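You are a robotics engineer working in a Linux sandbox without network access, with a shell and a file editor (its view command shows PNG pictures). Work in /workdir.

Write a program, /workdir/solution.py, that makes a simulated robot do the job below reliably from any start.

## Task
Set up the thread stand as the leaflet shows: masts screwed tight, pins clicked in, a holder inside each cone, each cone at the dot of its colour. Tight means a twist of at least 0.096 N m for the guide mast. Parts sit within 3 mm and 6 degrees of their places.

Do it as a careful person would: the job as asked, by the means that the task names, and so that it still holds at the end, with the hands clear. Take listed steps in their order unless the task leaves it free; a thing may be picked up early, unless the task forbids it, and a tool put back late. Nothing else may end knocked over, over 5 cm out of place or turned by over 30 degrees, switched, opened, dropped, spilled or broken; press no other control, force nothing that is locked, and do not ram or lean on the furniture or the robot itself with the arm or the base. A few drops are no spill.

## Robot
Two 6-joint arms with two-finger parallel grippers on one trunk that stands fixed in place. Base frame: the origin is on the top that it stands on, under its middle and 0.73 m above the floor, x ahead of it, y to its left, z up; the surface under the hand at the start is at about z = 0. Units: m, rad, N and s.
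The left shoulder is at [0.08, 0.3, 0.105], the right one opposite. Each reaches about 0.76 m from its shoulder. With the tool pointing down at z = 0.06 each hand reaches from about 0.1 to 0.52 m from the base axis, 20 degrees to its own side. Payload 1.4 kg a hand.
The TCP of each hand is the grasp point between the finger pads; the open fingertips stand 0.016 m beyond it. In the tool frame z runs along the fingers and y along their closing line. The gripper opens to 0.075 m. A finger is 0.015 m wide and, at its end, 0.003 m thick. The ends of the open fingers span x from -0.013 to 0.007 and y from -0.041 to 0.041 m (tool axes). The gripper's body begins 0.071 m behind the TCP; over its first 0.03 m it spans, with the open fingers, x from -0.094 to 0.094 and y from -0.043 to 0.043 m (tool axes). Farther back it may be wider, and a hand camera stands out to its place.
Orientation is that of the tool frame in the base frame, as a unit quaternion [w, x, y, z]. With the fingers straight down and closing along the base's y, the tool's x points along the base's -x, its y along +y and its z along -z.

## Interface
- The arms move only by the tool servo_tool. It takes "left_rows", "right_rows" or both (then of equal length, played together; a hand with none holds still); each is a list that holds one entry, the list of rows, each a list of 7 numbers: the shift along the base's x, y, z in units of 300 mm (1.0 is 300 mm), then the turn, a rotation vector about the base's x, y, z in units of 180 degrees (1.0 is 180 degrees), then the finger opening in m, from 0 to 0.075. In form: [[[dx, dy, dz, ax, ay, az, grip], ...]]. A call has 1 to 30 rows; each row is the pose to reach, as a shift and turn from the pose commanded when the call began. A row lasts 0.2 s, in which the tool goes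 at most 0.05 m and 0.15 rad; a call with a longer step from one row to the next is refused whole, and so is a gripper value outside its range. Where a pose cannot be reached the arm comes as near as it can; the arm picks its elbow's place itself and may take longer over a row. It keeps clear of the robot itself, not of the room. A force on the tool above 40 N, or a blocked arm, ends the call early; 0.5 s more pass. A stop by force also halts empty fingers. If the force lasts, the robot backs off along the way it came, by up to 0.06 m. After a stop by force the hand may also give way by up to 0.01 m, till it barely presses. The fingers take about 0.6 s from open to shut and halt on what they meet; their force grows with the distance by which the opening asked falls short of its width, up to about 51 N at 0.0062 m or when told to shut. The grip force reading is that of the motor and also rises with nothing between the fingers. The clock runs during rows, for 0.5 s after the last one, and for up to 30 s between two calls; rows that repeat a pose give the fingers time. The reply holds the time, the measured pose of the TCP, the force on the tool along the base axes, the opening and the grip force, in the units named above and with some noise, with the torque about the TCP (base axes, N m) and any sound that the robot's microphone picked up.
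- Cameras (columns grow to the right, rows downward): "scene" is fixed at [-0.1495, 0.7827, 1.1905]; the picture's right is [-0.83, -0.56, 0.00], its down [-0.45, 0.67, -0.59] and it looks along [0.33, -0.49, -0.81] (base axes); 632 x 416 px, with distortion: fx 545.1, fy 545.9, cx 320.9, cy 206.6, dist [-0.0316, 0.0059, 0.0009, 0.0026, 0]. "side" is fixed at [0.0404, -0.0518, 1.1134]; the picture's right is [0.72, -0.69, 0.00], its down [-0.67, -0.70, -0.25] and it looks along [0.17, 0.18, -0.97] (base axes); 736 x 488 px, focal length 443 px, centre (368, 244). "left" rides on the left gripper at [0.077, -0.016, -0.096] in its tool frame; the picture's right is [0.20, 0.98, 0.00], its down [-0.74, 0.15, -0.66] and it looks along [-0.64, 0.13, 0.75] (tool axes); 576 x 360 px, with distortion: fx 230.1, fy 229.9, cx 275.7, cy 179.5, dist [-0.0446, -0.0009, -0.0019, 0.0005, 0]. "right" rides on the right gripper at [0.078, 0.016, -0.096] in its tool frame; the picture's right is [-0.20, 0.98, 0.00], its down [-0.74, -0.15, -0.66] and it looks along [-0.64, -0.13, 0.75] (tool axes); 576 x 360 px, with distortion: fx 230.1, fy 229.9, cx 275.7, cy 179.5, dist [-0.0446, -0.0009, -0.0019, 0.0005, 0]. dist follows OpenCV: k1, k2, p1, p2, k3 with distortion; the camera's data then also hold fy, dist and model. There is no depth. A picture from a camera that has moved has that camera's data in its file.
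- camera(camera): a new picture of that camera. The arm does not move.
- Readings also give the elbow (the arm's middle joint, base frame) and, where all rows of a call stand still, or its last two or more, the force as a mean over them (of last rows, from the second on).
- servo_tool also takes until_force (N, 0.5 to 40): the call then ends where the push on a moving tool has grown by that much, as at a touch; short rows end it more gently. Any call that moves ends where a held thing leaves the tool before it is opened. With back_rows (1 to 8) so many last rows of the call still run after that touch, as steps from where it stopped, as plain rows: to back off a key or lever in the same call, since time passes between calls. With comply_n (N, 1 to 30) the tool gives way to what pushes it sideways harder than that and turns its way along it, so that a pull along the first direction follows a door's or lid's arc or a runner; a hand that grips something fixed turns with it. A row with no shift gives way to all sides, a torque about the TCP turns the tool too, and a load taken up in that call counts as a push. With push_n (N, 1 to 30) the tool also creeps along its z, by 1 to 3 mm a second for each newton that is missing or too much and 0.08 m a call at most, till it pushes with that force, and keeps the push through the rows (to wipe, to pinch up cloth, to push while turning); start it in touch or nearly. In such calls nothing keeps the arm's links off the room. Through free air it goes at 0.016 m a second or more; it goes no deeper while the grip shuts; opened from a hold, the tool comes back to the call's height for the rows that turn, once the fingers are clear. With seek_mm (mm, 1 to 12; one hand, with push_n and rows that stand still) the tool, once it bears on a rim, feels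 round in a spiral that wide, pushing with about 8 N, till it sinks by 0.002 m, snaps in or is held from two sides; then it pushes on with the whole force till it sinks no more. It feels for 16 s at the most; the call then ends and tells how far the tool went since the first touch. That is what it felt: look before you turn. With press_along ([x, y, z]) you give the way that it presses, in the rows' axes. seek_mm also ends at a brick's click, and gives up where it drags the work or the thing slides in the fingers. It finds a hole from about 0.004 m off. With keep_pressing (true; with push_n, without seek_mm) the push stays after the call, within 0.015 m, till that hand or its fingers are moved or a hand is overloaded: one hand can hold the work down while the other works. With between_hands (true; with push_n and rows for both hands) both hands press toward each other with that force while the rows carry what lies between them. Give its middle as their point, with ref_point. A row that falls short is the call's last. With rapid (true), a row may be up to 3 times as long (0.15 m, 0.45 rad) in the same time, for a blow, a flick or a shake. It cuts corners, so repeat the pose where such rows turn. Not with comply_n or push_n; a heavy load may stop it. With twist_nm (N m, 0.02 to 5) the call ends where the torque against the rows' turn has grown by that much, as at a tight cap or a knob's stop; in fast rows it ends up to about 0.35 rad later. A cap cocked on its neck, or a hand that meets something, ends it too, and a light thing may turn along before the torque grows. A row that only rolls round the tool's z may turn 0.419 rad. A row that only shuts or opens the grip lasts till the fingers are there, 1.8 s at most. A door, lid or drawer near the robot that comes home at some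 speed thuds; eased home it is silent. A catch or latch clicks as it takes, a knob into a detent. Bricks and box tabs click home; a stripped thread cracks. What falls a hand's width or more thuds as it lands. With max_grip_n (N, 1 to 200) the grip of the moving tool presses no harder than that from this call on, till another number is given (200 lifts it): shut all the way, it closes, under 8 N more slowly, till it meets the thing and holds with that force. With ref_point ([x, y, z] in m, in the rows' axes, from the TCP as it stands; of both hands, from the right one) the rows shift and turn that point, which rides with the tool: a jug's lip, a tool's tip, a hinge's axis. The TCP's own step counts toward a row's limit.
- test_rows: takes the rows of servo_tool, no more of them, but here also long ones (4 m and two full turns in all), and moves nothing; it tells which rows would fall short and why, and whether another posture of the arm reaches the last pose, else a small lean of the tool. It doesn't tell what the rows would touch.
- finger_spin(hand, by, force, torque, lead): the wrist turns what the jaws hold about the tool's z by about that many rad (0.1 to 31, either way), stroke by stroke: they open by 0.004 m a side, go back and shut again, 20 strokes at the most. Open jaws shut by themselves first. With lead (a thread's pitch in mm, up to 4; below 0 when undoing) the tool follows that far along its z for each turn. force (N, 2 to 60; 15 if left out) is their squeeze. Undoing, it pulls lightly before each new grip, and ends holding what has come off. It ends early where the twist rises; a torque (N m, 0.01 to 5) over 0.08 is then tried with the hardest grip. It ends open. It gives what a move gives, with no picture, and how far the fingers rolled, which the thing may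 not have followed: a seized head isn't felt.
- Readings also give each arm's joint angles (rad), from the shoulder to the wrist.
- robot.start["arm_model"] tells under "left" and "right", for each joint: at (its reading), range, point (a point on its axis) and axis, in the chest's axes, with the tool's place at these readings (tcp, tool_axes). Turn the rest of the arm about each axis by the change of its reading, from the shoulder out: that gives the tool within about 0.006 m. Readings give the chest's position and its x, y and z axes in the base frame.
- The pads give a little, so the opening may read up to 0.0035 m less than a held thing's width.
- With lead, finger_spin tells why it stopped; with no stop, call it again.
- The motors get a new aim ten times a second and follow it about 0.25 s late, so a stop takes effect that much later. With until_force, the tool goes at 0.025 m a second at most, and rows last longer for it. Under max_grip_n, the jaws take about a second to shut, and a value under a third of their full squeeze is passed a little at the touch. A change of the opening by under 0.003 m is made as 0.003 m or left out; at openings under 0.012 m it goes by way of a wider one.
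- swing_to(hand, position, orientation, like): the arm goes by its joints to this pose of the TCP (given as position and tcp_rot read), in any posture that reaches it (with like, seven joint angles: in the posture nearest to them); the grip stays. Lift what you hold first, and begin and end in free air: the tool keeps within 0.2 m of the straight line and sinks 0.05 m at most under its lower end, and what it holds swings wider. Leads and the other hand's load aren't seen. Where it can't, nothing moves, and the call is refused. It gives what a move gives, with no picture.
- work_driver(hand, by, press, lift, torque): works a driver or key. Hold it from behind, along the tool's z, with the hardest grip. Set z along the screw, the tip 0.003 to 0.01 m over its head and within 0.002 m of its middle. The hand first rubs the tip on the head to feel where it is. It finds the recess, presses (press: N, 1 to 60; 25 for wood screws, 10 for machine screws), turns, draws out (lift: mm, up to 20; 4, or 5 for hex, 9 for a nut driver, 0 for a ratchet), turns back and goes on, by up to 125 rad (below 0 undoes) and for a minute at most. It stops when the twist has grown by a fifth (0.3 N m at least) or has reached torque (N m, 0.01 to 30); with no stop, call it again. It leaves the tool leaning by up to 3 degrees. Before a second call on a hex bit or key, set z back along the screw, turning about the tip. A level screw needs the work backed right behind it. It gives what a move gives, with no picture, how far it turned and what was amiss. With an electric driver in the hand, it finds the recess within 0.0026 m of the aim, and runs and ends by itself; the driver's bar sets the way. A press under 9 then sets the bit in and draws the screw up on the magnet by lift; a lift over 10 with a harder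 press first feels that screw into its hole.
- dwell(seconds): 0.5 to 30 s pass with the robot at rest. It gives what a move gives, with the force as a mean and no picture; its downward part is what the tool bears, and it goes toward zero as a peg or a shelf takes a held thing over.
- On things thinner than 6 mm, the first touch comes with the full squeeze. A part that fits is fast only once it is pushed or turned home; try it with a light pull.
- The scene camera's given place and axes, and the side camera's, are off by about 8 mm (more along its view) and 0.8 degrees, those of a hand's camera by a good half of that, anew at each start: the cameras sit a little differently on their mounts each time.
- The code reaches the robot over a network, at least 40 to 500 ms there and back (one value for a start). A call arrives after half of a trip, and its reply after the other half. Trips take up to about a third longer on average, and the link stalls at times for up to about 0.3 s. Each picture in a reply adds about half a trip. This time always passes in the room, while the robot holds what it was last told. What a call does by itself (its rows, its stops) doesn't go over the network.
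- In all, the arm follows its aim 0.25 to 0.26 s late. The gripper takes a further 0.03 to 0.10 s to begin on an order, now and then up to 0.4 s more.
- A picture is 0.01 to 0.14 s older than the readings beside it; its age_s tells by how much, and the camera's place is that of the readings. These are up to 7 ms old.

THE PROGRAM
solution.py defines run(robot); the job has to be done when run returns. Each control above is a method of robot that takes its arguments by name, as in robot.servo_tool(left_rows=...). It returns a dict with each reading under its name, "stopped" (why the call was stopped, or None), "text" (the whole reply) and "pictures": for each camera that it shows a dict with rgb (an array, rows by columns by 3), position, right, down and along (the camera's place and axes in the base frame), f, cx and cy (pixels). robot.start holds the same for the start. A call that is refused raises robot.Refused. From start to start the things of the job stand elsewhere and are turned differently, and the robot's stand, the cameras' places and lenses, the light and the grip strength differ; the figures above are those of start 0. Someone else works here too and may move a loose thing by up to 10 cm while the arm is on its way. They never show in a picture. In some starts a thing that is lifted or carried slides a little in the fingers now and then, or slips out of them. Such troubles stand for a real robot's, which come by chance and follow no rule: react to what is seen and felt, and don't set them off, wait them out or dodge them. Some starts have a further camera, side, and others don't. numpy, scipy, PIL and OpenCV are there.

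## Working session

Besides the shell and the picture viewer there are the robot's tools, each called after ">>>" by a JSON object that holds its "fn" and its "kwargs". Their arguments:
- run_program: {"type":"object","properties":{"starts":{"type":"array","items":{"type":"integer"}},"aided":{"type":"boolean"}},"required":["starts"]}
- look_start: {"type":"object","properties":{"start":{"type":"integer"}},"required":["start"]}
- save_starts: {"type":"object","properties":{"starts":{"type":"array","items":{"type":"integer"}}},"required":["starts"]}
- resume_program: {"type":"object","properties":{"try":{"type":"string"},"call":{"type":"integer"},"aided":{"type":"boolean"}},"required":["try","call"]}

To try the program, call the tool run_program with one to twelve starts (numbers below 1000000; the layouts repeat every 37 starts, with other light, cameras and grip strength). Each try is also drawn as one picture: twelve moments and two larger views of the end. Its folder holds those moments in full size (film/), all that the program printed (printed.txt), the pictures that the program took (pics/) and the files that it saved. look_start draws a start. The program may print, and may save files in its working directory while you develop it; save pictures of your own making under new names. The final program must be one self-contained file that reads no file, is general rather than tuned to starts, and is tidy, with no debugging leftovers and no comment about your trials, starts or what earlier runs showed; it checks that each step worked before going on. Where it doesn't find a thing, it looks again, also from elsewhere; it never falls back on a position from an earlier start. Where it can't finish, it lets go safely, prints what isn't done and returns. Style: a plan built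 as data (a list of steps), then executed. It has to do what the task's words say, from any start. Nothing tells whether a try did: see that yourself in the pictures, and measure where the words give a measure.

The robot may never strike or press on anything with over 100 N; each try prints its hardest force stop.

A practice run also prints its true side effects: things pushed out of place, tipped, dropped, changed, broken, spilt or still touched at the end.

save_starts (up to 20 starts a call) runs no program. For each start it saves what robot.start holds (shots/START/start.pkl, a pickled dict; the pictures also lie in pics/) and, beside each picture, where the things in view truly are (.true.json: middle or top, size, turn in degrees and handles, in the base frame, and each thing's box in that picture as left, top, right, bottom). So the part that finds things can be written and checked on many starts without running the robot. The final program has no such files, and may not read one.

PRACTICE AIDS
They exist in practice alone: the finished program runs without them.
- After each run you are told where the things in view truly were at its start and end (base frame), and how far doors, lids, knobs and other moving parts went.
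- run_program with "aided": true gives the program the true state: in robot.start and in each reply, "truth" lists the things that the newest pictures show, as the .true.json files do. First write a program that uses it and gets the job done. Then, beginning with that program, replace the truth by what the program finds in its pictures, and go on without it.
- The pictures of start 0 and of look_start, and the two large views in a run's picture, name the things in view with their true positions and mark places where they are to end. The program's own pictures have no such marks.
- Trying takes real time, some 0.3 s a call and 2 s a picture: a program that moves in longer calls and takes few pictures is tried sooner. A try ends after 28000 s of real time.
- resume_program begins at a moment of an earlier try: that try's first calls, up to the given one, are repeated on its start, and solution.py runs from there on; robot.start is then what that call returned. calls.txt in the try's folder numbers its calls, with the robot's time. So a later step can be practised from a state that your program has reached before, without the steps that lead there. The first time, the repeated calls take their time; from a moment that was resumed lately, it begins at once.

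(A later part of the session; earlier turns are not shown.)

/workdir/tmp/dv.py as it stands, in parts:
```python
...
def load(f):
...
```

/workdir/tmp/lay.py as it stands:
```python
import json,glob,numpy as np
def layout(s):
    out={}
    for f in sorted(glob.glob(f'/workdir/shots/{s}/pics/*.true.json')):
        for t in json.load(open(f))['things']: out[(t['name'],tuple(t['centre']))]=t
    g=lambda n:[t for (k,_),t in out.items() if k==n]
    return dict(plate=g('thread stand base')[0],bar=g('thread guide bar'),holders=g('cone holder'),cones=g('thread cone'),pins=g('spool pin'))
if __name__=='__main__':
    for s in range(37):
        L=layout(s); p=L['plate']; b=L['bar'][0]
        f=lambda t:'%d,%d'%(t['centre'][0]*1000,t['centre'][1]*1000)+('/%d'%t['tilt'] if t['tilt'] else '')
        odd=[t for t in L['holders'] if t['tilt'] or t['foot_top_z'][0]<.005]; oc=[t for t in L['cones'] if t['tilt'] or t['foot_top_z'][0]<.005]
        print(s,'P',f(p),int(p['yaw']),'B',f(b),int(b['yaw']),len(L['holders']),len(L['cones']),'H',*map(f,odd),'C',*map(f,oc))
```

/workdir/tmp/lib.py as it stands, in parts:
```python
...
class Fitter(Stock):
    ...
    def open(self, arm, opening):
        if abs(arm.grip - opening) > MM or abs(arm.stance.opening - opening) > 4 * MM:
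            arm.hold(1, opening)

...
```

View /workdir/runs/040_start236/film.png

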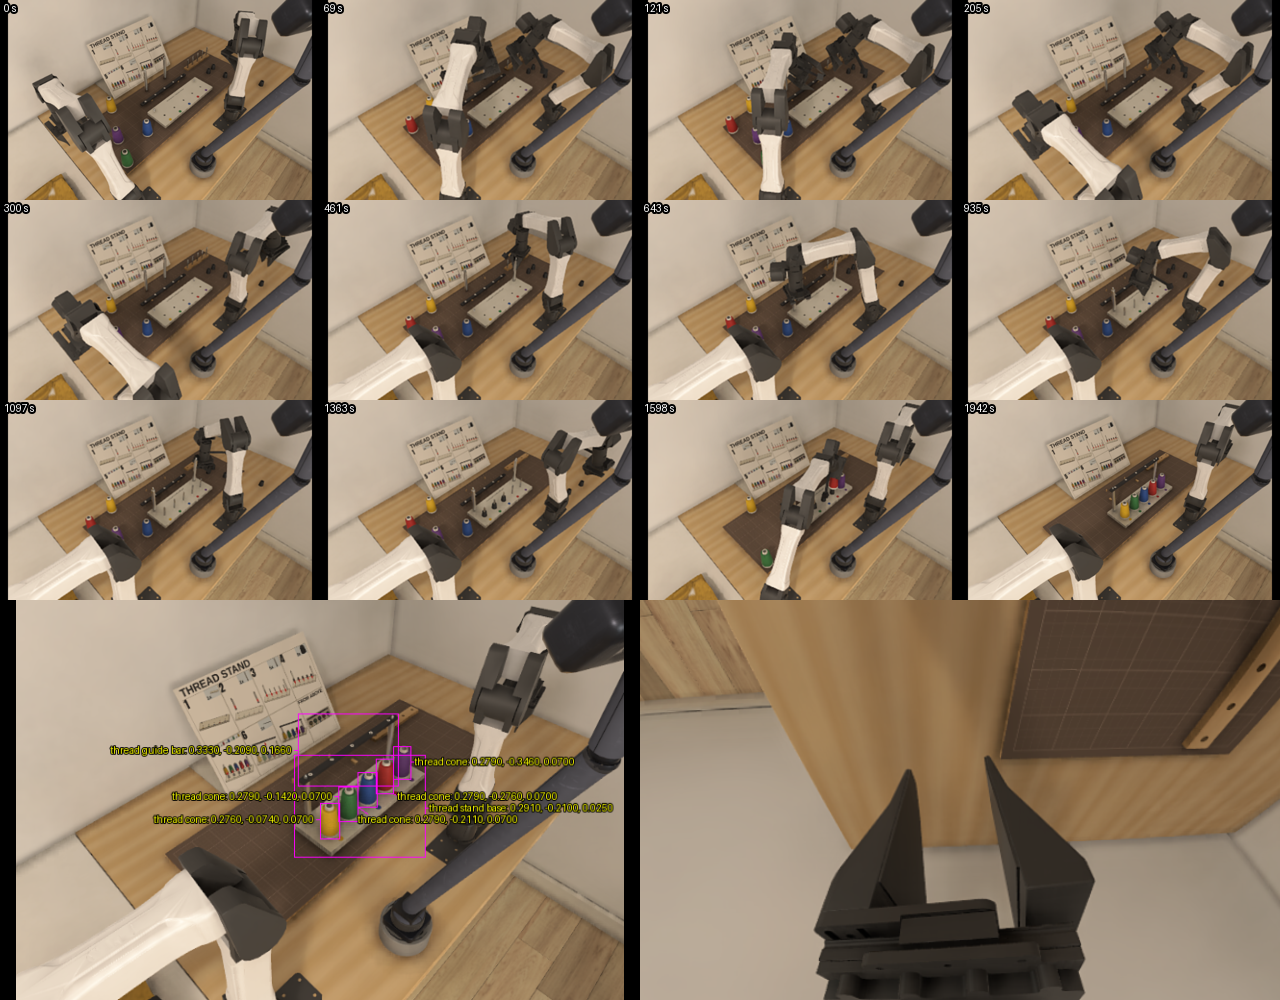

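```bash
cd /workdir; cat src/k_skills.py
```

```text
# ---------------------------------------------------------------- handling the parts

TIGHT = 0.13
# A part is home within HOME of its seat's level, and is led BEARING below that.
HOME, BEARING = 3.7 * MM, 4 * MM
# A dab comes down by DAB and aims PRESS below the rim; each joint has a run of RUN_UP at least.
DAB, PRESS, RUN_UP = 13.5 * MM, 5 * MM, 0.014
# Shifts and turns: none, straight up, those that keep a part level, and the most by which an arm is led astray.
NIL, UP, FLAT = np.zeros(6), np.eye(6)[2], np.array([1, 1, 0, 0, 0, 1])
MOST_STRAY = np.array([0.007, 0.007, 0.004, 0.035, 0.035, 0.035])


class Fitter(Stock):
    """Picks parts up, seats them and fastens them."""

    def __init__(self, robot):
        super().__init__(robot)
        self.planner = Planner(self.world, self.finder)

    def open(self, arm, opening):
        if abs(arm.grip - opening) > MM or abs(arm.stance.opening - opening) > 4 * MM:
            arm.hold(1, opening)

    def close(self, arm, width, squeeze, askew=0.0):
        """Shut the fingers; tells whether they have met something of about this width."""
        arm.hold(2, 0, max_grip_n=squeeze)
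        return max(3 * MM, width - 6 * MM) < arm.stance.opening < width + 4 * MM + 0.02 * askew

    def watch(self, arm, part, views):
        """Correct the pose of the part that the hand is going for."""
        views.append(self.look(arm))
        if not (part.seat and part.shape in RODS):
            self.finder.fit(views, part, 1.5 * MM)
            part.sureness *= not missing(views[-1], part, 0.38)
        if min(other.sureness for other in self.world.parts) == 0:
            raise Trouble("something is no longer where it was")

    def approach(self, arm, part, grip, views):
        """Bring the hand before a grip; tells whether that can still be had, as things look from there."""
        handling = HANDLING[part.shape]
        self.open(arm, handling.opening)
        self.travel(arm, arm.solve(part.pose @ grip @ handling.way_out(grip)))
        self.watch(arm, part, views)
        return self.planner.allowed(arm, part, grip)

    def pick(self, arm, part, grip, views):
        handling = HANDLING[part.shape]
        arm.way_out = handling.way_out(grip)
        arm.glide(part.pose @ grip, 0.008, rest=1)
        self.watch(arm, part, views)
        if arm.settle(part.pose @ grip, 1.5 * MM, PAD, 3) > 8 * MM:
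            raise Trouble(f"the hand does not get to the {part.shape.name}")
        if part.shape in RODS and part.lying:
            under = carry(part.pose, carry(grip, PAD) * Z)[2] - part.shape.radius(0) - 2 * MM
            arm.glide(moved(arm.tool, Z * min(under - carry(arm.tool, FINGERTIP[1:4] * [1, 0, 1])[:, 2].min(), 0)), 3 * MM)
        width, askew = 2 * part.shape.radius(carry(grip, PAD)[2]), abs(grip[0 if part.shape is BAR else 2, 1])
        if not self.close(arm, width, handling.squeeze, askew):
            part.sureness = 0
            if part.seat and arm.stance.opening < 3 * MM:
                self.lose(part)
            raise Trouble(f"the fingers did not close on the {part.shape.name}")
        arm.take(part, centred(part.shape, inverse(arm.tool) @ part.pose))
        arm.way_out, arm.clear_level = None, arm.tool[2, 3] + part.mouth + LIFT
        part.seat, part.mouth, part.fastened, part.propped = None, 0, False, False
        self.withdraw(arm)

    def holding(self, arm, place, offsets):
        """The tool's poses that hold the part off a place by these shifts, or by shifts and turns."""
        return (moved if np.shape(offsets)[-1] == 3 else nudge)(place.now(self.locator), offsets) @ inverse(arm.in_hand)

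    def off(self, arm, place):
        """The shift and turn by which the part that a hand holds is off a place."""
        return twist(place.now(self.locator), arm.tool @ arm.in_hand)

    def offset(self, arm, place):
        return self.off(arm, place)[:3]

    def best_offset(self, arm, place, offsets, wanted):
        """Of the offsets from a place that are wanted most, a near one that leaves the arm room."""
        postures = arm.solve(self.holding(arm, place, offsets))
        gaps = np.where(arm.room(postures) > 0.03, self.room(arm).gaps(np.nan_to_num(postures))[:, 0], -1)
        return offsets[np.argmax(wanted + 300 * np.minimum(gaps, 6 * MM) - 3 * length(offsets - self.offset(arm, place)))]

    def touch_off(self, arm, seat):
        """Feel how far a rod sticks out of the fingers, on the plate beside its seat."""
        middle, above = seat.now(self.locator)[:3, 3], Z * (seat.mouth + LIFT)
        level = Z * (PLATE_TOP - middle[2])
        spots = circle(12) * (arm.held.shape.radius(0) + 9 * MM) + level + 6 * MM * Z
        spot = self.best_offset(arm, seat, spots, within(self.locator.plate, PLATE_HALF, middle + spots, -0.01)) * [1, 1, 0]
        arm.glide(self.holding(arm, seat, spot + above))
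        arm.glide(self.holding(arm, seat, spot + level - 6 * MM * Z), 0.008)
        arm.take(arm.held, arm.in_hand @ frame(Z * (level - self.offset(arm, seat))))
        arm.glide(self.holding(arm, seat, spot + above))
        arm.check_hold()

    def show_foot(self, arm, seat):
        """Hold a rod where its foot shows against a plain ground: a mast's over the mat, a pin's over the plate."""
        locator, foot = self.locator, TELLTALES[arm.held.shape][0]
        offsets = lattice(span(0.042, 0.007), span(0.042, 0.007), [seat.mouth + LIFT])
        tools = self.holding(arm, seat, offsets)
        eyes = (tools @ locator.mount(arm.hand))[:, None, :3, 3]
        halo = np.concatenate([circle(8) * (foot.radius(0) + 3 * MM) + Z * z for z in (-4 * MM, 0, foot.height)])
        sights = carry(tools @ arm.in_hand, halo) - eyes
        ground = eyes + sights * (PLATE_TOP - eyes[..., 2:]) / sights[..., 2:]
        plain = within(locator.plate, PLATE_HALF, ground)
        if arm.held.shape is MAST:
            plain = ~plain
        else:
            plain &= length(ground[:, :, None] - carry(locator.plate, np.r_[HOLES, DOTS, STUDS])).min(2) > 8 * MM
        arm.glide(self.holding(arm, seat, self.best_offset(arm, seat, offsets, 2 * plain.mean(1))))

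    def regard(self, arm, view, felt=False):
        """Learn from a picture how the part lies in the fingers. felt: how far it sticks out of them is known by touch."""
        view = copy.copy(view)
        view.depth = view.depth_to_held
        seen = pose_in_hand(view, view.pose @ inverse(self.locator.mount(arm.hand)), arm.held, arm.in_hand, self.chance)
        slide = carry(inverse(seen), PAD) - carry(inverse(arm.in_hand), PAD)
        arm.take(arm.held, seen @ frame(Z * slide * felt))

    def put(self, arm, wanted):
        """Bring the part that the hand holds down on one of these places, or else on free ground. Gives the place."""
        part, (place, in_hand) = arm.held, self.planner.place_for(arm, wanted)
        arm.take(part, in_hand)
        above = Z * (place.mouth + LIFT)
        self.travel(arm, arm.solve(self.holding(arm, place, above)))
        arm.clear_level, arm.heard_click = self.holding(arm, place, above)[2, 3], False
        if place.mouth:
            self.peck(arm, place)
        else:
            self.regard(arm, self.look(arm))
            self.lower(arm, place, NIL)
        if part.shape is BAR and place.on_plate:
            self.regard(arm, self.look(arm))
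            ends = BAR.rods()[0, :6].reshape(2, 3)
            if length(carry(inverse(place.now(self.locator)) @ arm.tool @ arm.in_hand, ends) - ends).max() > 8 * MM:
                raise Trouble("the guide bar is not down on both pegs")
        return place

    def lower(self, arm, place, aside):
        """Take the part down step by step for as long as it follows, most gently at first."""
        goal = first = self.offset(arm, place)[2]
        for step in itertools.chain([4 * MM] * 2, itertools.repeat(9 * MM)):
            goal = max(goal - step, -BEARING)
            arm.glide(self.holding(arm, place, aside * (1 + max(goal, 0) / max(first, MM)) / 2 + goal * UP), step / 2.2)
            arm.check_hold()
            if goal == -BEARING or self.offset(arm, place)[2] - goal > step + MM:
                return

    def dab(self, arm, seat, aim):
        """Lift the part and bring it slowly down to this shift and turn from its seat; gives where it got to.

        Each joint comes from the same side every time, so that friction leaves the same miss.
        """
        here = self.off(arm, seat)
        way = np.r_[[here + UP * max(aim[2] + DAB - here[2], 0)], aim + np.outer(np.linspace(DAB, 0, 9), UP)]
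        lifted, *descent = arm.solve(self.holding(arm, seat, way))
        turns = descent[-1] - descent[0]
        run_up = np.where(abs(turns) > 0.004, np.sign(turns), [1, 1, 1, 1, -1, 1]) * np.maximum(RUN_UP - abs(turns), 0)
        arm.follow([lifted, *(descent[0] - np.outer([1, 1, 0.5], run_up)), *descent], rest=1)
        arm.check_hold()
        return self.off(arm, seat)

    def take_aim(self, arm, seat, stray, scale):
        """See how the part is held, and learn from dabs in the air how far the arm has to be led astray to hit its mark."""
        rod = arm.held.shape in RODS
        if rod:
            self.show_foot(arm, seat)
        view = self.look(arm)
        if rod:
            self.touch_off(arm, seat)
        self.regard(arm, view, felt=rod)
        hover = UP * (seat.mouth + 5 * MM)
        arm.glide(self.holding(arm, seat, UP * (seat.mouth + LIFT)))
        for gain in (1, 0.6, 0.5):
            miss = self.dab(arm, seat, hover + stray) - hover
            stray = np.clip(stray - gain * miss, -MOST_STRAY, MOST_STRAY)
            if gain < 1 and length(miss * scale) < MM:
                break
        return stray - UP * max(stray[2], 0) / 2

    def peck(self, arm, seat):
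        """Dab the part's foot where its seat most likely is, until it is home.

        A part that goes over a long pin may catch at more than one level; at each the search begins anew.
        """
        shape, capture = arm.held.shape, HANDLING[arm.held.shape].capture
        scale = np.array([1, 1, 0, 0, 0, STUDS[1, 1] * (shape is BAR)])
        steps, yaws = span(np.clip(4.5 * capture, 6 * MM, 9 * MM), MM / 3), span(0.03 * (shape is BAR), 0.003)
        grid = lattice(steps, steps, [0], [0], [0], yaws)
        likely = (1 + (length(grid * scale) ** 2 + (grid[:, :3] @ arm.tool[:3, 1]) ** 2) / (1.3 * capture) ** 2) ** -2
        odds, stray = likely, NIL
        for count in (7, 9, 11) if capture < 1.5 * MM else (5, 6, 8):
            odds, level, stray = odds ** 0.7 * likely ** 0.3, seat.mouth, self.take_aim(arm, seat, stray, scale)
            for _ in range(count):
                aim = grid[gaussian_filter(odds.reshape(len(steps), len(steps), -1), 0.75 * (1 + capture / MM)).argmax()]
                here = self.dab(arm, seat, aim + stray + UP * (level - PRESS))
                landed = here * FLAT
                stray = np.clip(stray - 0.35 * (landed - aim), -MOST_STRAY, MOST_STRAY)
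                odds = odds * (1 - 0.85 / (1 + (length((grid - landed) * scale) / capture) ** 6))
                if abs(here[2] - level) < 1.5 * MM:
                    continue
                self.lower(arm, seat, landed + stray * (1 - UP))
                here = self.off(arm, seat)
                astray = length(here[:2]) > capture + 6 * MM or shape is MAST and here[2] < -0.7 * FASTENING_TRAVEL
                if here[2] < level - 8 * MM and astray:
                    break
                if here[2] < HOME:
                    return
                odds = likely if here[2] < min(level - 4 * MM, seat.mouth - 0.016) else odds
                level = here[2] if here[2] < seat.mouth - 0.016 else max(here[2], seat.mouth - 3 * MM)
            arm.glide(moved(arm.tool, Z * (seat.mouth + LIFT - self.offset(arm, seat)[2])), 0.008)
        raise Trouble(f"the {shape.name} does not find its seat")

    def centre(self, arm, seat):
        """Ease a cone, which has play on its holder, off the plate and into the middle of its seat."""
        clear = Z * (self.offset(arm, seat)[2] + 2 * MM)
        arm.glide(self.holding(arm, seat, clear), rest=1)
        self.regard(arm, self.look(arm), felt=True)
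        arm.settle(self.holding(arm, seat, clear), 0.7 * MM, carry(arm.in_hand, CONE.middle))

    def astray(self, part, view):
        """How far a picture shows a part to stand from the middle of its seat."""
        pose, _ = best_pose([view], part.signs, part.colour, lambda steps: moved(part.pose, steps @ [X, Y]), [2 * MM] * 2, self.chance)
        return length((pose - part.pose)[:2, 3])

    def click(self, arm, seat):
        """Press the pin that stands in its hole until it snaps in, or gives way without that; tells whether it snapped."""
        for force in (6, 10, 14, 18, 23, 28):
            if not arm.heard_click and self.offset(arm, seat)[2] > -FASTENING_TRAVEL - 5 * MM:
                arm.follow(arm.solve(moved(arm.tool, -2 * MM * Z))[None], 1, force=-force * Z, point=arm.in_hand[:3, 3])
        return arm.heard_click

    def release(self, arm, place, sunk=0.0):
        part, handling = arm.held, HANDLING[arm.held.shape]
        arm.glide(arm.tool)
        part.pose = moved(place.now(self.locator), -sunk * Z if place.on_plate else self.offset(arm, place) * [1, 1, 0])
        if part.upright and not place.on_plate and part.shape is not BAR:
            part.pose = self.finder.rested(part.shape, part.middle, np.eye(4))
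        part.mouth, part.fallen = place.mouth + sunk, part.shape in RODS
        if place.on_plate:
            part.seat, part.local = place, inverse(self.locator.plate) @ part.pose
        arm.way_out = handling.way_out(inverse(arm.in_hand))
        arm.take(None, None)
        arm.hold(1, handling.opening)
        self.withdraw(arm)

    def let_go(self, arm):
        """Set down what the hand holds: on free ground, or failing that on whatever is under it."""
        with contextlib.suppress(Trouble):
            self.release(arm, self.put(arm, []))
        if arm.held and arm.has_hold():
            place = Place(self.finder.rested(arm.held.shape, arm.held.middle, frame(0 * Z, arm.held.pose[:3, :3])))
            self.lower(arm, place, NIL)
            self.release(arm, place)

    def screw(self, mast):
        """Turn the mast that stands on its stud, stroke by stroke, until it resists with more than TIGHT.

        The fingers slip on it before the thread can come to harm.
        """
        arm, grips, door = self.planner.screwing(mast)
        handling = HANDLING[MAST]

        def stroke(grips, **options):
            reply = arm.follow(arm.solve(mast.seat.now(self.locator) @ grips), rapid=True, **options)
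            if reply["stopped"]:
                raise Trouble("the hand is stopped at the mast")
            return reply[arm.hand + "_moment"][2]

        self.open(arm, handling.opening)
        self.travel(arm, arm.solve(mast.seat.now(self.locator) @ grips[door] @ frame(handling.retreat)))
        self.look(arm)
        arm.way_out = frame(handling.retreat)
        arm.glide(mast.seat.now(self.locator) @ grips[door], 0.01)
        stroke(grips[door::-1])
        self.look(arm)
        idle, turned, resisted = stroke(grips), 0, 0
        while resisted < 2 and turned < 9:
            stroke(grips[::-1])
            if not self.close(arm, 2 * MAST.radius(0.09), 40 if turned < 5.6 else 200):
                mast.sureness = 0
                raise Trouble("the fingers did not close on the mast")
            torque = stroke(grips, force=-1.5 * Z, point=PAD) - idle
            resisted = resisted + 1 if torque > TIGHT else 0
            turned += (len(grips) - 1) / 36
            arm.glide(arm.tool)
            arm.hold(1, handling.opening)
        stroke(grips[door:][::-1])
        self.withdraw(arm)
        self.locator.loosen_plate(MM, 0.005)
        if resisted < 2:
            raise Trouble("the mast does not get tight")
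        mast.local, mast.fastened = moved(mast.seat.pose, -FASTENING_TRAVEL * Z), True


def pose_in_hand(view, tool, part, in_hand, chance):
    """The pose of a held part in a picture: as a rule within its play, at times slid or pivoted well beyond."""
    shape, signs, play = part.shape, TELLTALES[part.shape], HANDLING[part.shape].play
    firmness = max(2, support([view], signs, part.colour, (tool @ in_hand)[None])[1, 0] / 30)
    along = in_hand[:3, 0 if shape is BAR else 2]
    ways = np.r_[np.c_[[np.cross(Y, along), Y, along], np.zeros((3, 3))], np.c_[np.zeros((2, 3)), [Y, np.cross(Y, along)]]]

    def moves(steps):
        return tool @ nudge(frame(PAD), steps @ ways) @ frame(-PAD) @ in_hand

    starts = [(np.zeros(5), play), (np.zeros(5), play * [2.5, 1, 2.5, 3, 1])]
    if shape in RODS:
        scan = lattice([0], span(MM, MM), span(9 * MM, MM), span(0.3, 0.012), [0])
        good, in_sight, _ = support([view], signs, part.colour, moves(scan), 1.5)
        starts.append((scan[np.argmax(good - 0.25 * in_sight - firmness * np.log1p((scan / play) ** 2).sum(1))], play))
    fits = [best_pose([view], signs, part.colour, lambda steps: moves(start + steps), spreads, chance, firmness)
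            for start, spreads in starts]
    handicaps = (0.1 * abs(fits[0][1]) + 2 * firmness) * np.arange(len(fits))
    return inverse(tool) @ fits[np.argmax([merit for _, merit in fits] - handicaps)][0]


def centred(shape, in_hand):
    """The pose that a part takes between the fingers when they close on it."""
    axis = in_hand[:3, 2]
    facing = in_hand[:3, 1] * np.sign(in_hand[1, 1]) if shape is BAR else unit(Y - axis * axis[1])
    in_hand = nudge(frame(PAD), np.r_[0 * Z, np.cross(facing, Y)]) @ frame(-PAD) @ in_hand
    return moved(in_hand, -Y * in_hand[1, 3])
```

```bash
cd /workdir; cat src/l_job.py; cat src/a_head.py
```

```text
# ---------------------------------------------------------------- the job

ATTEMPTS, PASSES = 8, 2
MOST_ASTRAY = 2.5 * MM
# Pictures or readings that make no sense fail an attempt like any other trouble.
SETBACKS = (Trouble, ValueError, IndexError, cv2.error)


class Job(Fitter):
    def __init__(self, robot):
        super().__init__(robot)
        self.order = {}

    def seat(self, shape, rank):
        """Seats are filled from the far side toward the supply, so that the near ones can serve for handing over."""
        if shape not in self.order:
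            supply = np.mean([part.middle for part in self.parts(shape)] or [0 * Z], 0)
            self.order[shape] = sorted(SEATS[shape], key=lambda seat: -length(seat.now(self.locator)[:3, 3] - supply))
        return self.order[shape][rank]

    def in_place(self, shape, seat):
        return any(part.seat is seat and part.fastened and part.sureness for part in self.parts(shape))

    def borne(self, shape, seat):
        """Whether what a part goes on is in its place."""
        if shape is BAR:
            return all(self.in_place(MAST, stud) for stud in SEATS[MAST])
        under = {HOLDER: PIN, CONE: HOLDER}.get(shape)
        return not under or self.in_place(under, SEATS[under][SEATS[shape].index(seat)])

    def choose(self, shape, seat, attempt):
        colour = self.eyes.dot_colours[SEATS[CONE].index(seat)] if shape is CONE else None
        if [shape, colour] in self.given_up and attempt % 3 == 1:
            self.given_up.remove([shape, colour])
            self.take_stock()
        parts = [part for part in self.parts(shape, colour) if not part.fastened or part.seat is seat]
        begun = [part for part in parts if part.seat is seat or any(arm.held is part for arm in self.arms.values())]
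        if not parts:
            raise Trouble(f"no {shape.name} for this seat is found")
        parts.sort(key=lambda part: (not part.seat, length(part.middle - seat.now(self.locator)[:3, 3])))
        return (begun or parts[attempt // 2 % len(parts):])[0]

    def take_up(self, part, seat):
        """Pick a part up for the next leg of its way to a seat."""
        views, arms = [], self.arms.values()
        if not part.mouth:
            with contextlib.suppress(Trouble):
                arms = [self.planner.first_leg(part, seat).arm]
            views = self.inspect(part, arms)
            if not views:
                raise Trouble(f"the {part.shape.name} is no longer where it was")
        for _ in range(4):
            leg = self.planner.first_leg(part, seat)
            if self.approach(leg.arm, part, leg.grip, views):
                self.pick(leg.arm, part, leg.grip, views)
                return leg
        raise Trouble(f"the hand finds no room at the {part.shape.name}")

    def bring(self, part, seat, afresh):
        """Take a part to its seat, by way of other places if need be. Gives the arm that holds it there.

        afresh: if it is still held from an earlier attempt, it is set down and gripped anew.
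        """
        for _ in range(5):
            held = [Leg(arm, None, [] if afresh else [seat]) for arm in self.arms.values() if arm.held is part]
            leg = held[0] if held else self.take_up(part, seat)
            place = self.put(leg.arm, leg.places and leg.places + self.planner.free_seats(part.shape))
            if place is seat:
                return leg.arm
            self.release(leg.arm, place)
        raise Trouble(f"the {part.shape.name} gets no nearer to its seat")

    def install(self, attempt, shape, rank):
        seat = self.seat(shape, rank)
        if self.in_place(shape, seat):
            return
        if not self.borne(shape, seat):
            raise Trouble(f"what the {shape.name} goes on is not in its place")
        part = self.choose(shape, seat, attempt)
        if not (shape is MAST and part.seat is seat):
            arm = self.bring(part, seat, shape in (HOLDER, CONE) or attempt % 3 == 2)
            clicked = shape is PIN and self.click(arm, seat)
            if shape is CONE:
                self.centre(arm, seat)
            self.release(arm, seat, FASTENING_TRAVEL * clicked)
            view = self.look(arm)
            if shape is PIN and not clicked:
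                part.sureness = 0
                raise Trouble("the pin does not click")
            if shape is CONE and attempt < 3 and self.astray(part, view) > MOST_ASTRAY:
                raise Trouble("the cone stands off its middle")
        if shape is MAST:
            self.screw(part)
        part.fastened = True
        if not part.sureness:
            raise Trouble(f"the {shape.name} does not show in its seat")

    def recover(self):
        """Get the hands out of tight places, and bring what is known up to date."""
        for arm in self.arms.values():
            if arm.held and not arm.has_hold():
                part = arm.held
                arm.take(None, None)
                self.lose(part)
            if not arm.held and arm.stance.opening < 0.028:
                arm.hold(1, 0.04)
            self.withdraw(arm)
        if not any(arm.held for arm in self.arms.values()):
            self.take_stock()

    def find_things(self, attempt):
        if not self.world.mat_known:
            self.raise_hands()
            self.get_bearings()
            self.survey()

    def look_over(self, attempt):
        """See that the cones and the bar are still in their places."""
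        seated = [part for part in self.parts(CONE) + self.parts(BAR) if part.seat]
        if seated:
            targets = np.array([part.middle for part in seated])[:, None]
            list(self.tour(self.arms.values(), targets, np.ones(len(targets)), 0.26, 3))
        self.take_stock()

    def clear_hands(self, attempt):
        for arm in self.arms.values():
            self.park(arm)

    def carry_out(self, step):
        for attempt in range(ATTEMPTS):
            try:
                if self.world.mat_known:
                    self.recover()
                step.action(self, attempt, *step.details)
                return True
            except SETBACKS as trouble:
                print(f"{step.words}: {trouble}")
                if self.errand:
                    arm, joints = self.errand
                    arm.mishaps, self.errand = arm.mishaps[-15:] + [joints], None
        for arm in self.arms.values():
            if arm.held:
                with contextlib.suppress(*SETBACKS):
                    self.let_go(arm)
        return False

    def work_through(self, plan):
        """Carry out the steps in their order. Gives those that are not done."""
        undone = []
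        for number, step in enumerate(plan):
            if not self.carry_out(step):
                undone.append(step)
                if step.vital:
                    return undone + plan[number + 1:]
        return [step for step in plan if step in undone or step.details and not self.in_place(step.details[0], self.seat(*step.details))]


@dataclass
class Step:
    """vital: no later step can be done without it."""
    words: str
    action: object
    details: tuple = ()
    vital: bool = False


PLAN = [Step("find the base plate and the parts", Job.find_things, vital=True),
        *(Step(f"{words} ({rank + 1} of {len(SEATS[shape])})", Job.install, (shape, rank))
          for shape, words in ((MAST, "screw a mast tight"), (PIN, "click a pin in"), (HOLDER, "put a holder on its pin"),
                               (CONE, "put a cone at its dot"), (BAR, "put the guide bar on the masts"))
          for rank in range(len(SEATS[shape]))),
        Step("look the stand over", Job.look_over),
        Step("take the hands clear", Job.clear_hands)]


def run(robot):
    job = Job(robot)
    for _ in range(PASSES):
        undone = job.work_through(PLAN)
        if not undone:
            break
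    print("Not done: " + "; ".join(step.words for step in undone) if undone else "The thread stand is set up.")
"""Sets up the thread stand: masts, pins, holders, cones and guide bar.

The arms' own readings are a few degrees off, so every picture of a hand's camera is
matched against the base plate, the grid of the mat and the hand's fingertips, and a
filter learns from that where the hands truly are. The parts are found in the same
pictures. The job is a list of steps; each is checked before the next one begins.
Units: m, rad, N.
"""
import contextlib
import copy
import functools
import itertools
from dataclasses import dataclass

import cv2
import numpy as np
from scipy.ndimage import gaussian_filter
from scipy.sparse.csgraph import dijkstra
from scipy.spatial.transform import Rotation

HANDS = {"left": 1, "right": -1}
X, Y, Z = np.eye(3)
MM = 0.001


class Trouble(Exception):
    """An attempt did not work out; the step may be tried again."""


# ---------------------------------------------------------------- geometry

def unit(v):
    return v / np.maximum(np.linalg.norm(v, axis=-1, keepdims=True), 1e-12)


def length(v):
    return np.linalg.norm(v, axis=-1)


def dot(a, b):
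    return np.sum(a * b, axis=-1)


def frame(position=(0, 0, 0), rotation=np.eye(3)):
    """A 4 x 4 pose, or a stack of them."""
    position, rotation = np.asarray(position, float), np.asarray(rotation, float)
    pose = np.zeros(np.broadcast_shapes(position.shape[:-1], rotation.shape[:-2]) + (4, 4))
    pose[..., :3, :3], pose[..., :3, 3], pose[..., 3, 3] = rotation, position, 1
    return pose


def turn(axis, angle):
    """The pose turned by angle about the coordinate axis 0, 1 or 2."""
    pose = frame(np.zeros(np.shape(angle) + (3,)))
    i, j = (axis + 1) % 3, (axis + 2) % 3
    pose[..., i, i] = pose[..., j, j] = np.cos(angle)
    pose[..., j, i] = np.sin(angle)
    pose[..., i, j] = -pose[..., j, i]
    return pose


def inverse(pose):
    back = np.swapaxes(pose[..., :3, :3], -1, -2)
    return frame(-(back @ pose[..., :3, 3:])[..., 0], back)


def carry(pose, points):
    """Points given in the pose's own axes, in the outer frame."""
    return np.asarray(points, float) @ np.swapaxes(pose[..., :3, :3], -1, -2) + (
        pose[..., :3, 3] if np.ndim(points) == 1 else pose[..., None, :3, 3])


def twist(start, end):
    """The shift and the rotation vector that lead from one pose to another."""
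    spin = Rotation.from_matrix(end[..., :3, :3] @ np.swapaxes(start[..., :3, :3], -1, -2))
    return np.concatenate([end[..., :3, 3] - start[..., :3, 3], spin.as_rotvec()], -1)


def nudge(pose, step):
    """The pose shifted by step[:3] and turned about its own origin by step[3:]."""
    step = np.asarray(step, float)
    return frame(pose[..., :3, 3] + step[..., :3],
                 Rotation.from_rotvec(step[..., 3:]).as_matrix() @ pose[..., :3, :3])


def moved(pose, shift):
    return frame(pose[..., :3, 3] + shift, pose[..., :3, :3])


def axis_frame(foot, axis):
    """A pose at foot with its z along axis."""
    axis = unit(np.asarray(axis, float))
    side = unit(np.cross(np.where(abs(axis[..., 2:]) > 0.7, Y, Z), axis))
    return frame(foot, np.stack([side, np.cross(axis, side), axis], -1))


def angle_between(a, b):
    return np.arctan2(length(np.cross(a, b)), dot(a, b))


def lattice(*axes):
    """All combinations of the given values, one to a row."""
    return np.stack(np.meshgrid(*axes, indexing="ij"), -1).reshape(-1, len(axes))


def span(reach, step):
    """Values from -reach to reach, zero among them."""
    count = int(round(reach / step))
    return np.arange(-count, count + 1) * step


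def radial(angle):
    return np.stack([np.cos(angle), np.sin(angle), 0 * angle], -1)


def circle(count):
    return radial(np.arange(count) * 2 * np.pi / count)
```

```bash
cd /workdir; ls runs/040_start236/pics | head -5; ls tmp/*.png | head -30
```

```text
000_left.json
000_left.png
000_right.json
000_right.png
000_scene.json
tmp/m.png
tmp/m1.png
tmp/m2.png
tmp/s0_scene.png
tmp/s0_side.png
```

```bash
cd /workdir; cat > tmp/a_.py <<'E'
import glob,json,numpy as np
out=[]
for f in glob.glob('/workdir/runs/0[0-4]*/pics/*.json'):
    if 'true' in f: continue
    try: d=json.load(open(f))
    except Exception: continue
    if 'along' not in d: continue
    if not ('left' in f.split('/')[-1] or 'right' in f.split('/')[-1]): continue
    a=d['along']; p=d['position']
    if a[0]>0.5 and abs(p[1])<0.2 and p[0]>0.15: out.append((round(a[0],2),[round(x,2) for x in p],f))
out.sort(reverse=True)
for o in out[:12]: print(o)
print(len(out))
E
cd tmp; timeout 500 python3 a_.py
```

```text
(1.0, [0.32, -0.13, 0.06], '/workdir/runs/035_start100/pics/364_right.json')
(1.0, [0.28, -0.13, 0.07], '/workdir/runs/035_start100/pics/362_right.json')
(0.99, [0.32, -0.17, 0.09], '/workdir/runs/040_start228/pics/305_right.json')
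(0.99, [0.31, -0.16, 0.05], '/workdir/runs/032_start57/pics/254_right.json')
(0.99, [0.29, -0.18, 0.11], '/workdir/runs/040_start228/pics/303_right.json')
(0.99, [0.28, -0.16, 0.08], '/workdir/runs/038_start168/pics/263_right.json')
(0.99, [0.28, -0.16, 0.08], '/workdir/runs/032_start57/pics/252_right.json')
(0.98, [0.38, 0.12, 0.28], '/workdir/runs/005_start12/pics/081_left.json')
(0.98, [0.32, -0.17, 0.09], '/workdir/runs/035_start86/pics/289_right.json')
(0.98, [0.31, -0.16, 0.06], '/workdir/runs/038_start168/pics/265_right.json')
(0.98, [0.31, -0.17, 0.08], '/workdir/runs/030_start12/pics/326_right.json')
(0.98, [0.31, -0.18, 0.09], '/workdir/runs/039_start200/pics/300_right.json')
1371
```

```bash
cd /workdir; cat > tmp/a_.py <<'E'
import glob,json,numpy as np,cv2
out=[]
for f in glob.glob('/workdir/runs/0[0-4]*/pics/*.json'):
    if 'true' in f: continue
    try: d=json.load(open(f))
    except Exception: continue
    if 'along' not in d: continue
    if not ('left' in f.split('/')[-1] or 'right' in f.split('/')[-1]): continue
    a=np.array(d['along']); p=np.array(d['position'])
    t=np.array([0.56,-0.02,0.14])-p; dist=np.linalg.norm(t)
    if a@t/dist>0.93 and p[2]>0.15 and t[0]/dist>0.75: out.append((round(dist,2),[round(x,2) for x in p],f))
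out.sort()
print(len(out))
for o in out[:6]: print(o)
ims=[cv2.resize(cv2.imread(o[2].replace('.json','.png')),(576,360)) for o in out[:40:7]]
while len(ims)<6: ims.append(ims[0]*0)
cv2.imwrite('/workdir/tmp/m.png',np.vstack([np.hstack(ims[i:i+2]) for i in (0,2,4)]))
E
cd tmp; timeout 500 python3 a_.py
```

```text
498
(np.float64(0.17), [np.float64(0.4), np.float64(0.03), np.float64(0.17)], '/workdir/runs/038_start182/pics/272_left.json')
(np.float64(0.18), [np.float64(0.4), np.float64(-0.11), np.float64(0.18)], '/workdir/runs/040_start232/pics/077_right.json')
(np.float64(0.18), [np.float64(0.41), np.float64(-0.12), np.float64(0.18)], '/workdir/runs/036_start141/pics/115_right.json')
(np.float64(0.18), [np.float64(0.41), np.float64(-0.11), np.float64(0.19)], '/workdir/runs/040_start226/pics/090_right.json')
(np.float64(0.19), [np.float64(0.37), np.float64(-0.04), np.float64(0.16)], '/workdir/runs/035_start104/pics/097_right.json')
(np.float64(0.19), [np.float64(0.37), np.float64(-0.03), np.float64(0.17)], '/workdir/runs/039_start215/pics/095_right.json')
```

View /workdir/tmp/m.png

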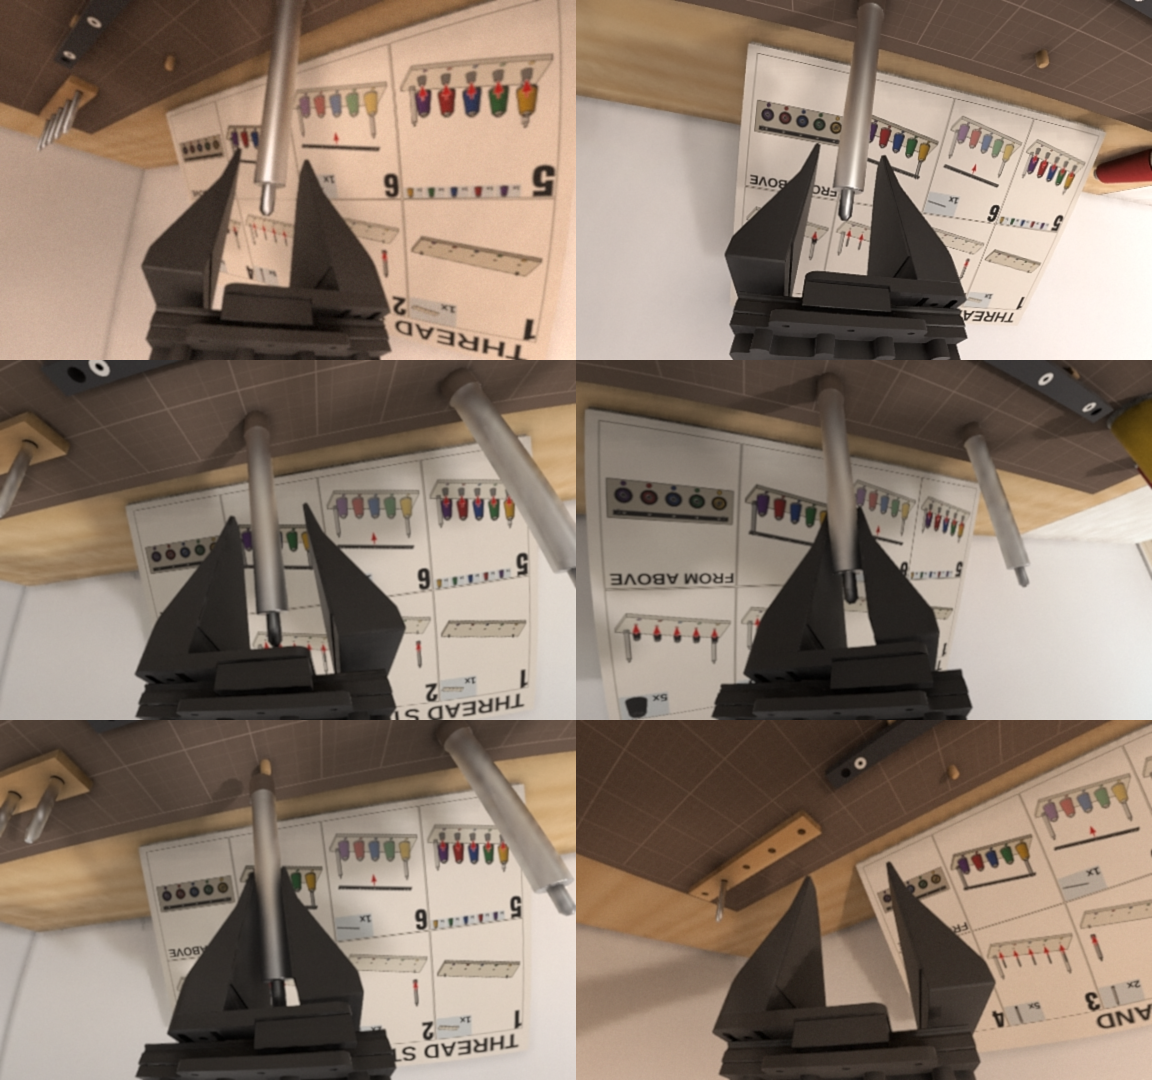

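```bash
cd /workdir; awk '/^== 17/,/^== 18/' runs/040_start236/log.txt | cut -c1-220 | tail -50; ls runs/040_start236/film; cat tmp/dv.py | head -60
```

```text
== 17 put a cone at its dot (5 of 5) call 721 t1775 real 2913 cpu 65 mem 312
    first_leg -> left lean 34 at [ 0. -0. 60.] skew 0.00 to [289.1 -76.5  27. ] goal (0.2s)
  [721 t1775] inspect cone[513.   64.3  11. ] ax[ -8.  -1. 100.] hue51 s0.72
  v133 l t1789 eye [385  85 201] doubt 3>3.1 plate 0/0 mat 52/81 
    refind -> True cone[512.2  63.9   9.5] ax[  3.  -1. 100.] hue51 s0.72 (0.1s)
    inspect -> 1 cone[512.2  63.9   9.5] ax[  3.  -1. 100.] hue51 s1.00 (0.3s)
    first_leg -> left lean 34 at [ 0. -0. 60.] skew 0.00 to [289.1 -76.5  27. ] goal (0.2s)
  v134 l t1793 eye [375 124 155] doubt 3>2.7 plate 0/0 mat 78/124 
    watch -> cone[512.6  64.3   9.2] ax[  1.  -0. 100.] hue51 s1.00 (0.1s)
  [726 t1793] pick left cone[512.6  64.3   9.2] ax[  1.  -0. 100.] hue51 s1.00
  v135 l t1796 eye [397 112 113] doubt 3>2.6 plate 0/0 mat 69/116 
    watch -> cone[512.6  64.6   9.1] ax[  0.   0. 100.] hue51 s1.00 (0.2s)
    settle -> 0.7 (0.0s)
    close -> w 37.9 of 36.5 (0.0s)
    pick -> foot[29.4  0.  52.2] ax[-55.    0.  -83.5] w37.9 (0.2s)
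  [731 t1802] put left
    place_for -> wanted (0.0s)
  v136 l t1807 eye [164 -94 199] doubt 3>2.4 plate 32/48 mat 116/243 
  [733 t1807] regard foot[29.4  0.  52.2] ax[-55.    0.  -83.5] w37.9
    regard -> foot[29.5  0.5 52.5] ax[-54.8  -0.3 -83.6] w37.9 (0.0s)
      dab foot [ -8.8 136.8  54.9] aim [-11.9 136.   61. ] F [2.5, -7.6, 2.0] rot [6. 8. 8.]
      dab foot [-14.7 134.3  57.8] aim [-15.  135.2  65. ] F [1.7, -9.0, 4.2] rot [ 8.  5. -2.]
      dab foot [-13.6 134.9  61.4] aim [-13.3 136.2  65. ] F [1.8, -6.7, 1.9] rot [3. 8. 3.]
      dab foot [-12.4 134.6  47.2] aim [-12.5 136.8  52.9] F [1.7, -8.0, 2.3] rot [ 2.  8. -0.]
      glide foot [-12.9 135.7  37.6] aim [-12.7 135.9  43.2] F [3.7, -6.8, 2.1] rot [ 7. 10.  8.]
      glide foot [-12.4 135.4  33.8] aim [-12.7 135.9  39.2] F [2.7, -6.2, 2.5] rot [ 8.  8. -2.]
      glide foot [-13.5 137.9  23.5] aim [-12.6 135.9  30.2] F [2.1, -7.4, 2.2] rot [17.  9. -2.]
      glide foot [-13.4 138.4  15.3] aim [-12.5 135.9  21.2] F [3.0, -6.9, 0.9] rot [14.  9. -1.]
      glide foot [-13.1 137.2   8.9] aim [-12.4 135.9  12.2] F [1.3, -6.7, 1.5] rot [10.  6. -3.]
      glide foot [-12.6 135.8   1.4] aim [-12.4 135.9   3.2] F [1.3, -5.6, 1.5] rot [ 2.  1. -1.]
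      glide foot [-12.  134.7  -0.4] aim [-12.3 135.9  -4. ] F [2.0, -5.5, 3.1] rot [-2. -1. -2.]
    put -> off [-0.1 -1.3 -0.4] -0.4] [-0.3 -0.2 -0.3] (0.5s)
  [745 t1833] centre off [-0.1 -1.3 -0.4]
  v137 l t1835 eye [164 -95 130] doubt 2>2.1 plate 55/94 mat 70/204 
  [747 t1835] regard foot[29.5  0.5 52.5] ax[-54.8  -0.3 -83.6] w37.9
    regard -> foot[29.4  0.6 52.5] ax[-54.6  -0.3 -83.7] w37.9 (0.0s)
    settle -> 0.7 (0.0s)
    centre -> [-0.7  0.4  1.7] [ 0.4  0.6 -0.9] (0.4s)
  [752 t1842] release off [-0.7  0.4  1.7]
  v138 l t1847 eye [138 -91 166] doubt 2>2.0 plate 75/141 mat 87/236 
    astray -> 0.9 (0.0s)
== 18 put the guide bar on the masts (1 of 1) call 756 t1847 real 3012 cpu 67 mem 312
00_0s.png
01_69s.png
02_121s.png
03_205s.png
04_300s.png
05_461s.png
06_643s.png
07_935s.png
08_1097s.png
09_1363s.png
10_1598s.png
11_1942s.png
import sys,pickle,glob,time; sys.path.insert(0,'/workdir/tmp')
from lib import *
np.set_printoptions(precision=1,suppress=True,linewidth=200)
def load(f):
    d=pickle.load(open(f,'rb')); R=d['pose'][:3,:3]
    v=View(dict(rgb=d['raw'],f=d['focal'][0],fy=d['focal'][1],cx=d['centre'][0],cy=d['centre'][1],dist=d['dist'],position=d['pose'][:3,3],right=R[:,0],down=R[:,1],along=R[:,2]))
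    if d['white'] is not None: v.white=d['white']
    for k in d:
        if k not in('raw','focal','centre','dist','pose','white'): setattr(v,k,d[k])
    if 'depth' in d: v.depth=d['depth'].astype(np.float32)
    else:
        for hull in hand_hulls(v.opening): v.hide_hull(carry(v.tool,hull),4)
    return v
def views(run): return [load(f) for f in sorted(glob.glob(f'/workdir/runs/{run}*/v*.pkl'))]
def crop(v,centre,w,h,sc,pts=(),gamma=.8,cols=((0,255,0),(0,0,255),(255,128,0),(0,255,255))):
    c=v.project(np.array(centre)) if len(centre)==3 else np.array(centre,float); o=c-[w/2,h/2]
    M=np.array([[sc,0,-o[0]*sc],[0,sc,-o[1]*sc]],float); im=cv2.warpAffine(np.ascontiguousarray((255*(v.raw[...,::-1]/255)**gamma).astype(np.uint8)),M,(int(w*sc),int(h*sc)),flags=cv2.INTER_CUBIC)
    for P,col in zip(pts,itertools.cycle(cols)):
        if len(P):
            for u in (v.project(np.array(P))-o)*sc: cv2.circle(im,(int(round(u[0]*8)),int(round(u[1]*8))),8,col,-1,cv2.LINE_AA,3)
    return im
def sheet(ims,cols,out='/workdir/tmp/m.png'):
    h=max(i.shape[0] for i in ims); w=max(i.shape[1] for i in ims); ims=[cv2.copyMakeBorder(i,0,h-i.shape[0]+2,0,w-i.shape[1]+2,0) for i in ims]
    while len(ims)%cols: ims.append(ims[0]*0)
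    cv2.imwrite(out,np.vstack([np.hstack(ims[i:i+cols]) for i in range(0,len(ims),cols)]))
def rings(T,rz,n=24): return carry(T,np.concatenate([circle(n)*r+Z*z for r,z in rz]))
import lay,re
def truth(run,V=None):
    """true things in the run's world frame: name, centre, tilt, yaw"""
    V=V or views(run); s=int(re.search(r'start(\d+)',glob.glob(f'/workdir/runs/{run}*')[0])[1]); L=lay.layout(s%37); v=V[-1]; b=L['bar'][0]; p=L['plate']
    M=level_pose(*b['centre'][:2],np.radians(b['yaw']+90),.009)@frame([-.06,0,0])
    k=carry(inverse(v.mat),v.plate[:3,3])-carry(inverse(M),np.array(p['centre'])); mat=v.mat@frame(np.r_[np.round(k[:2]/.05)*.05,0]); T=mat@inverse(M)
    out=[(n[:-1],carry(T,np.array(t['centre'])),t['tilt']) for n in('holders','cones') for t in L[n]]
    out+=[('mast',carry(mat,np.array([.125,y,.075])),0) for y in(-.07,.07)]+[('pin',carry(mat,np.array([.09,-.225-.045*k,.034])),0) for k in range(5)]+[('bar',carry(mat,np.array([.06,0,.012])),0)]
    return out,mat
```

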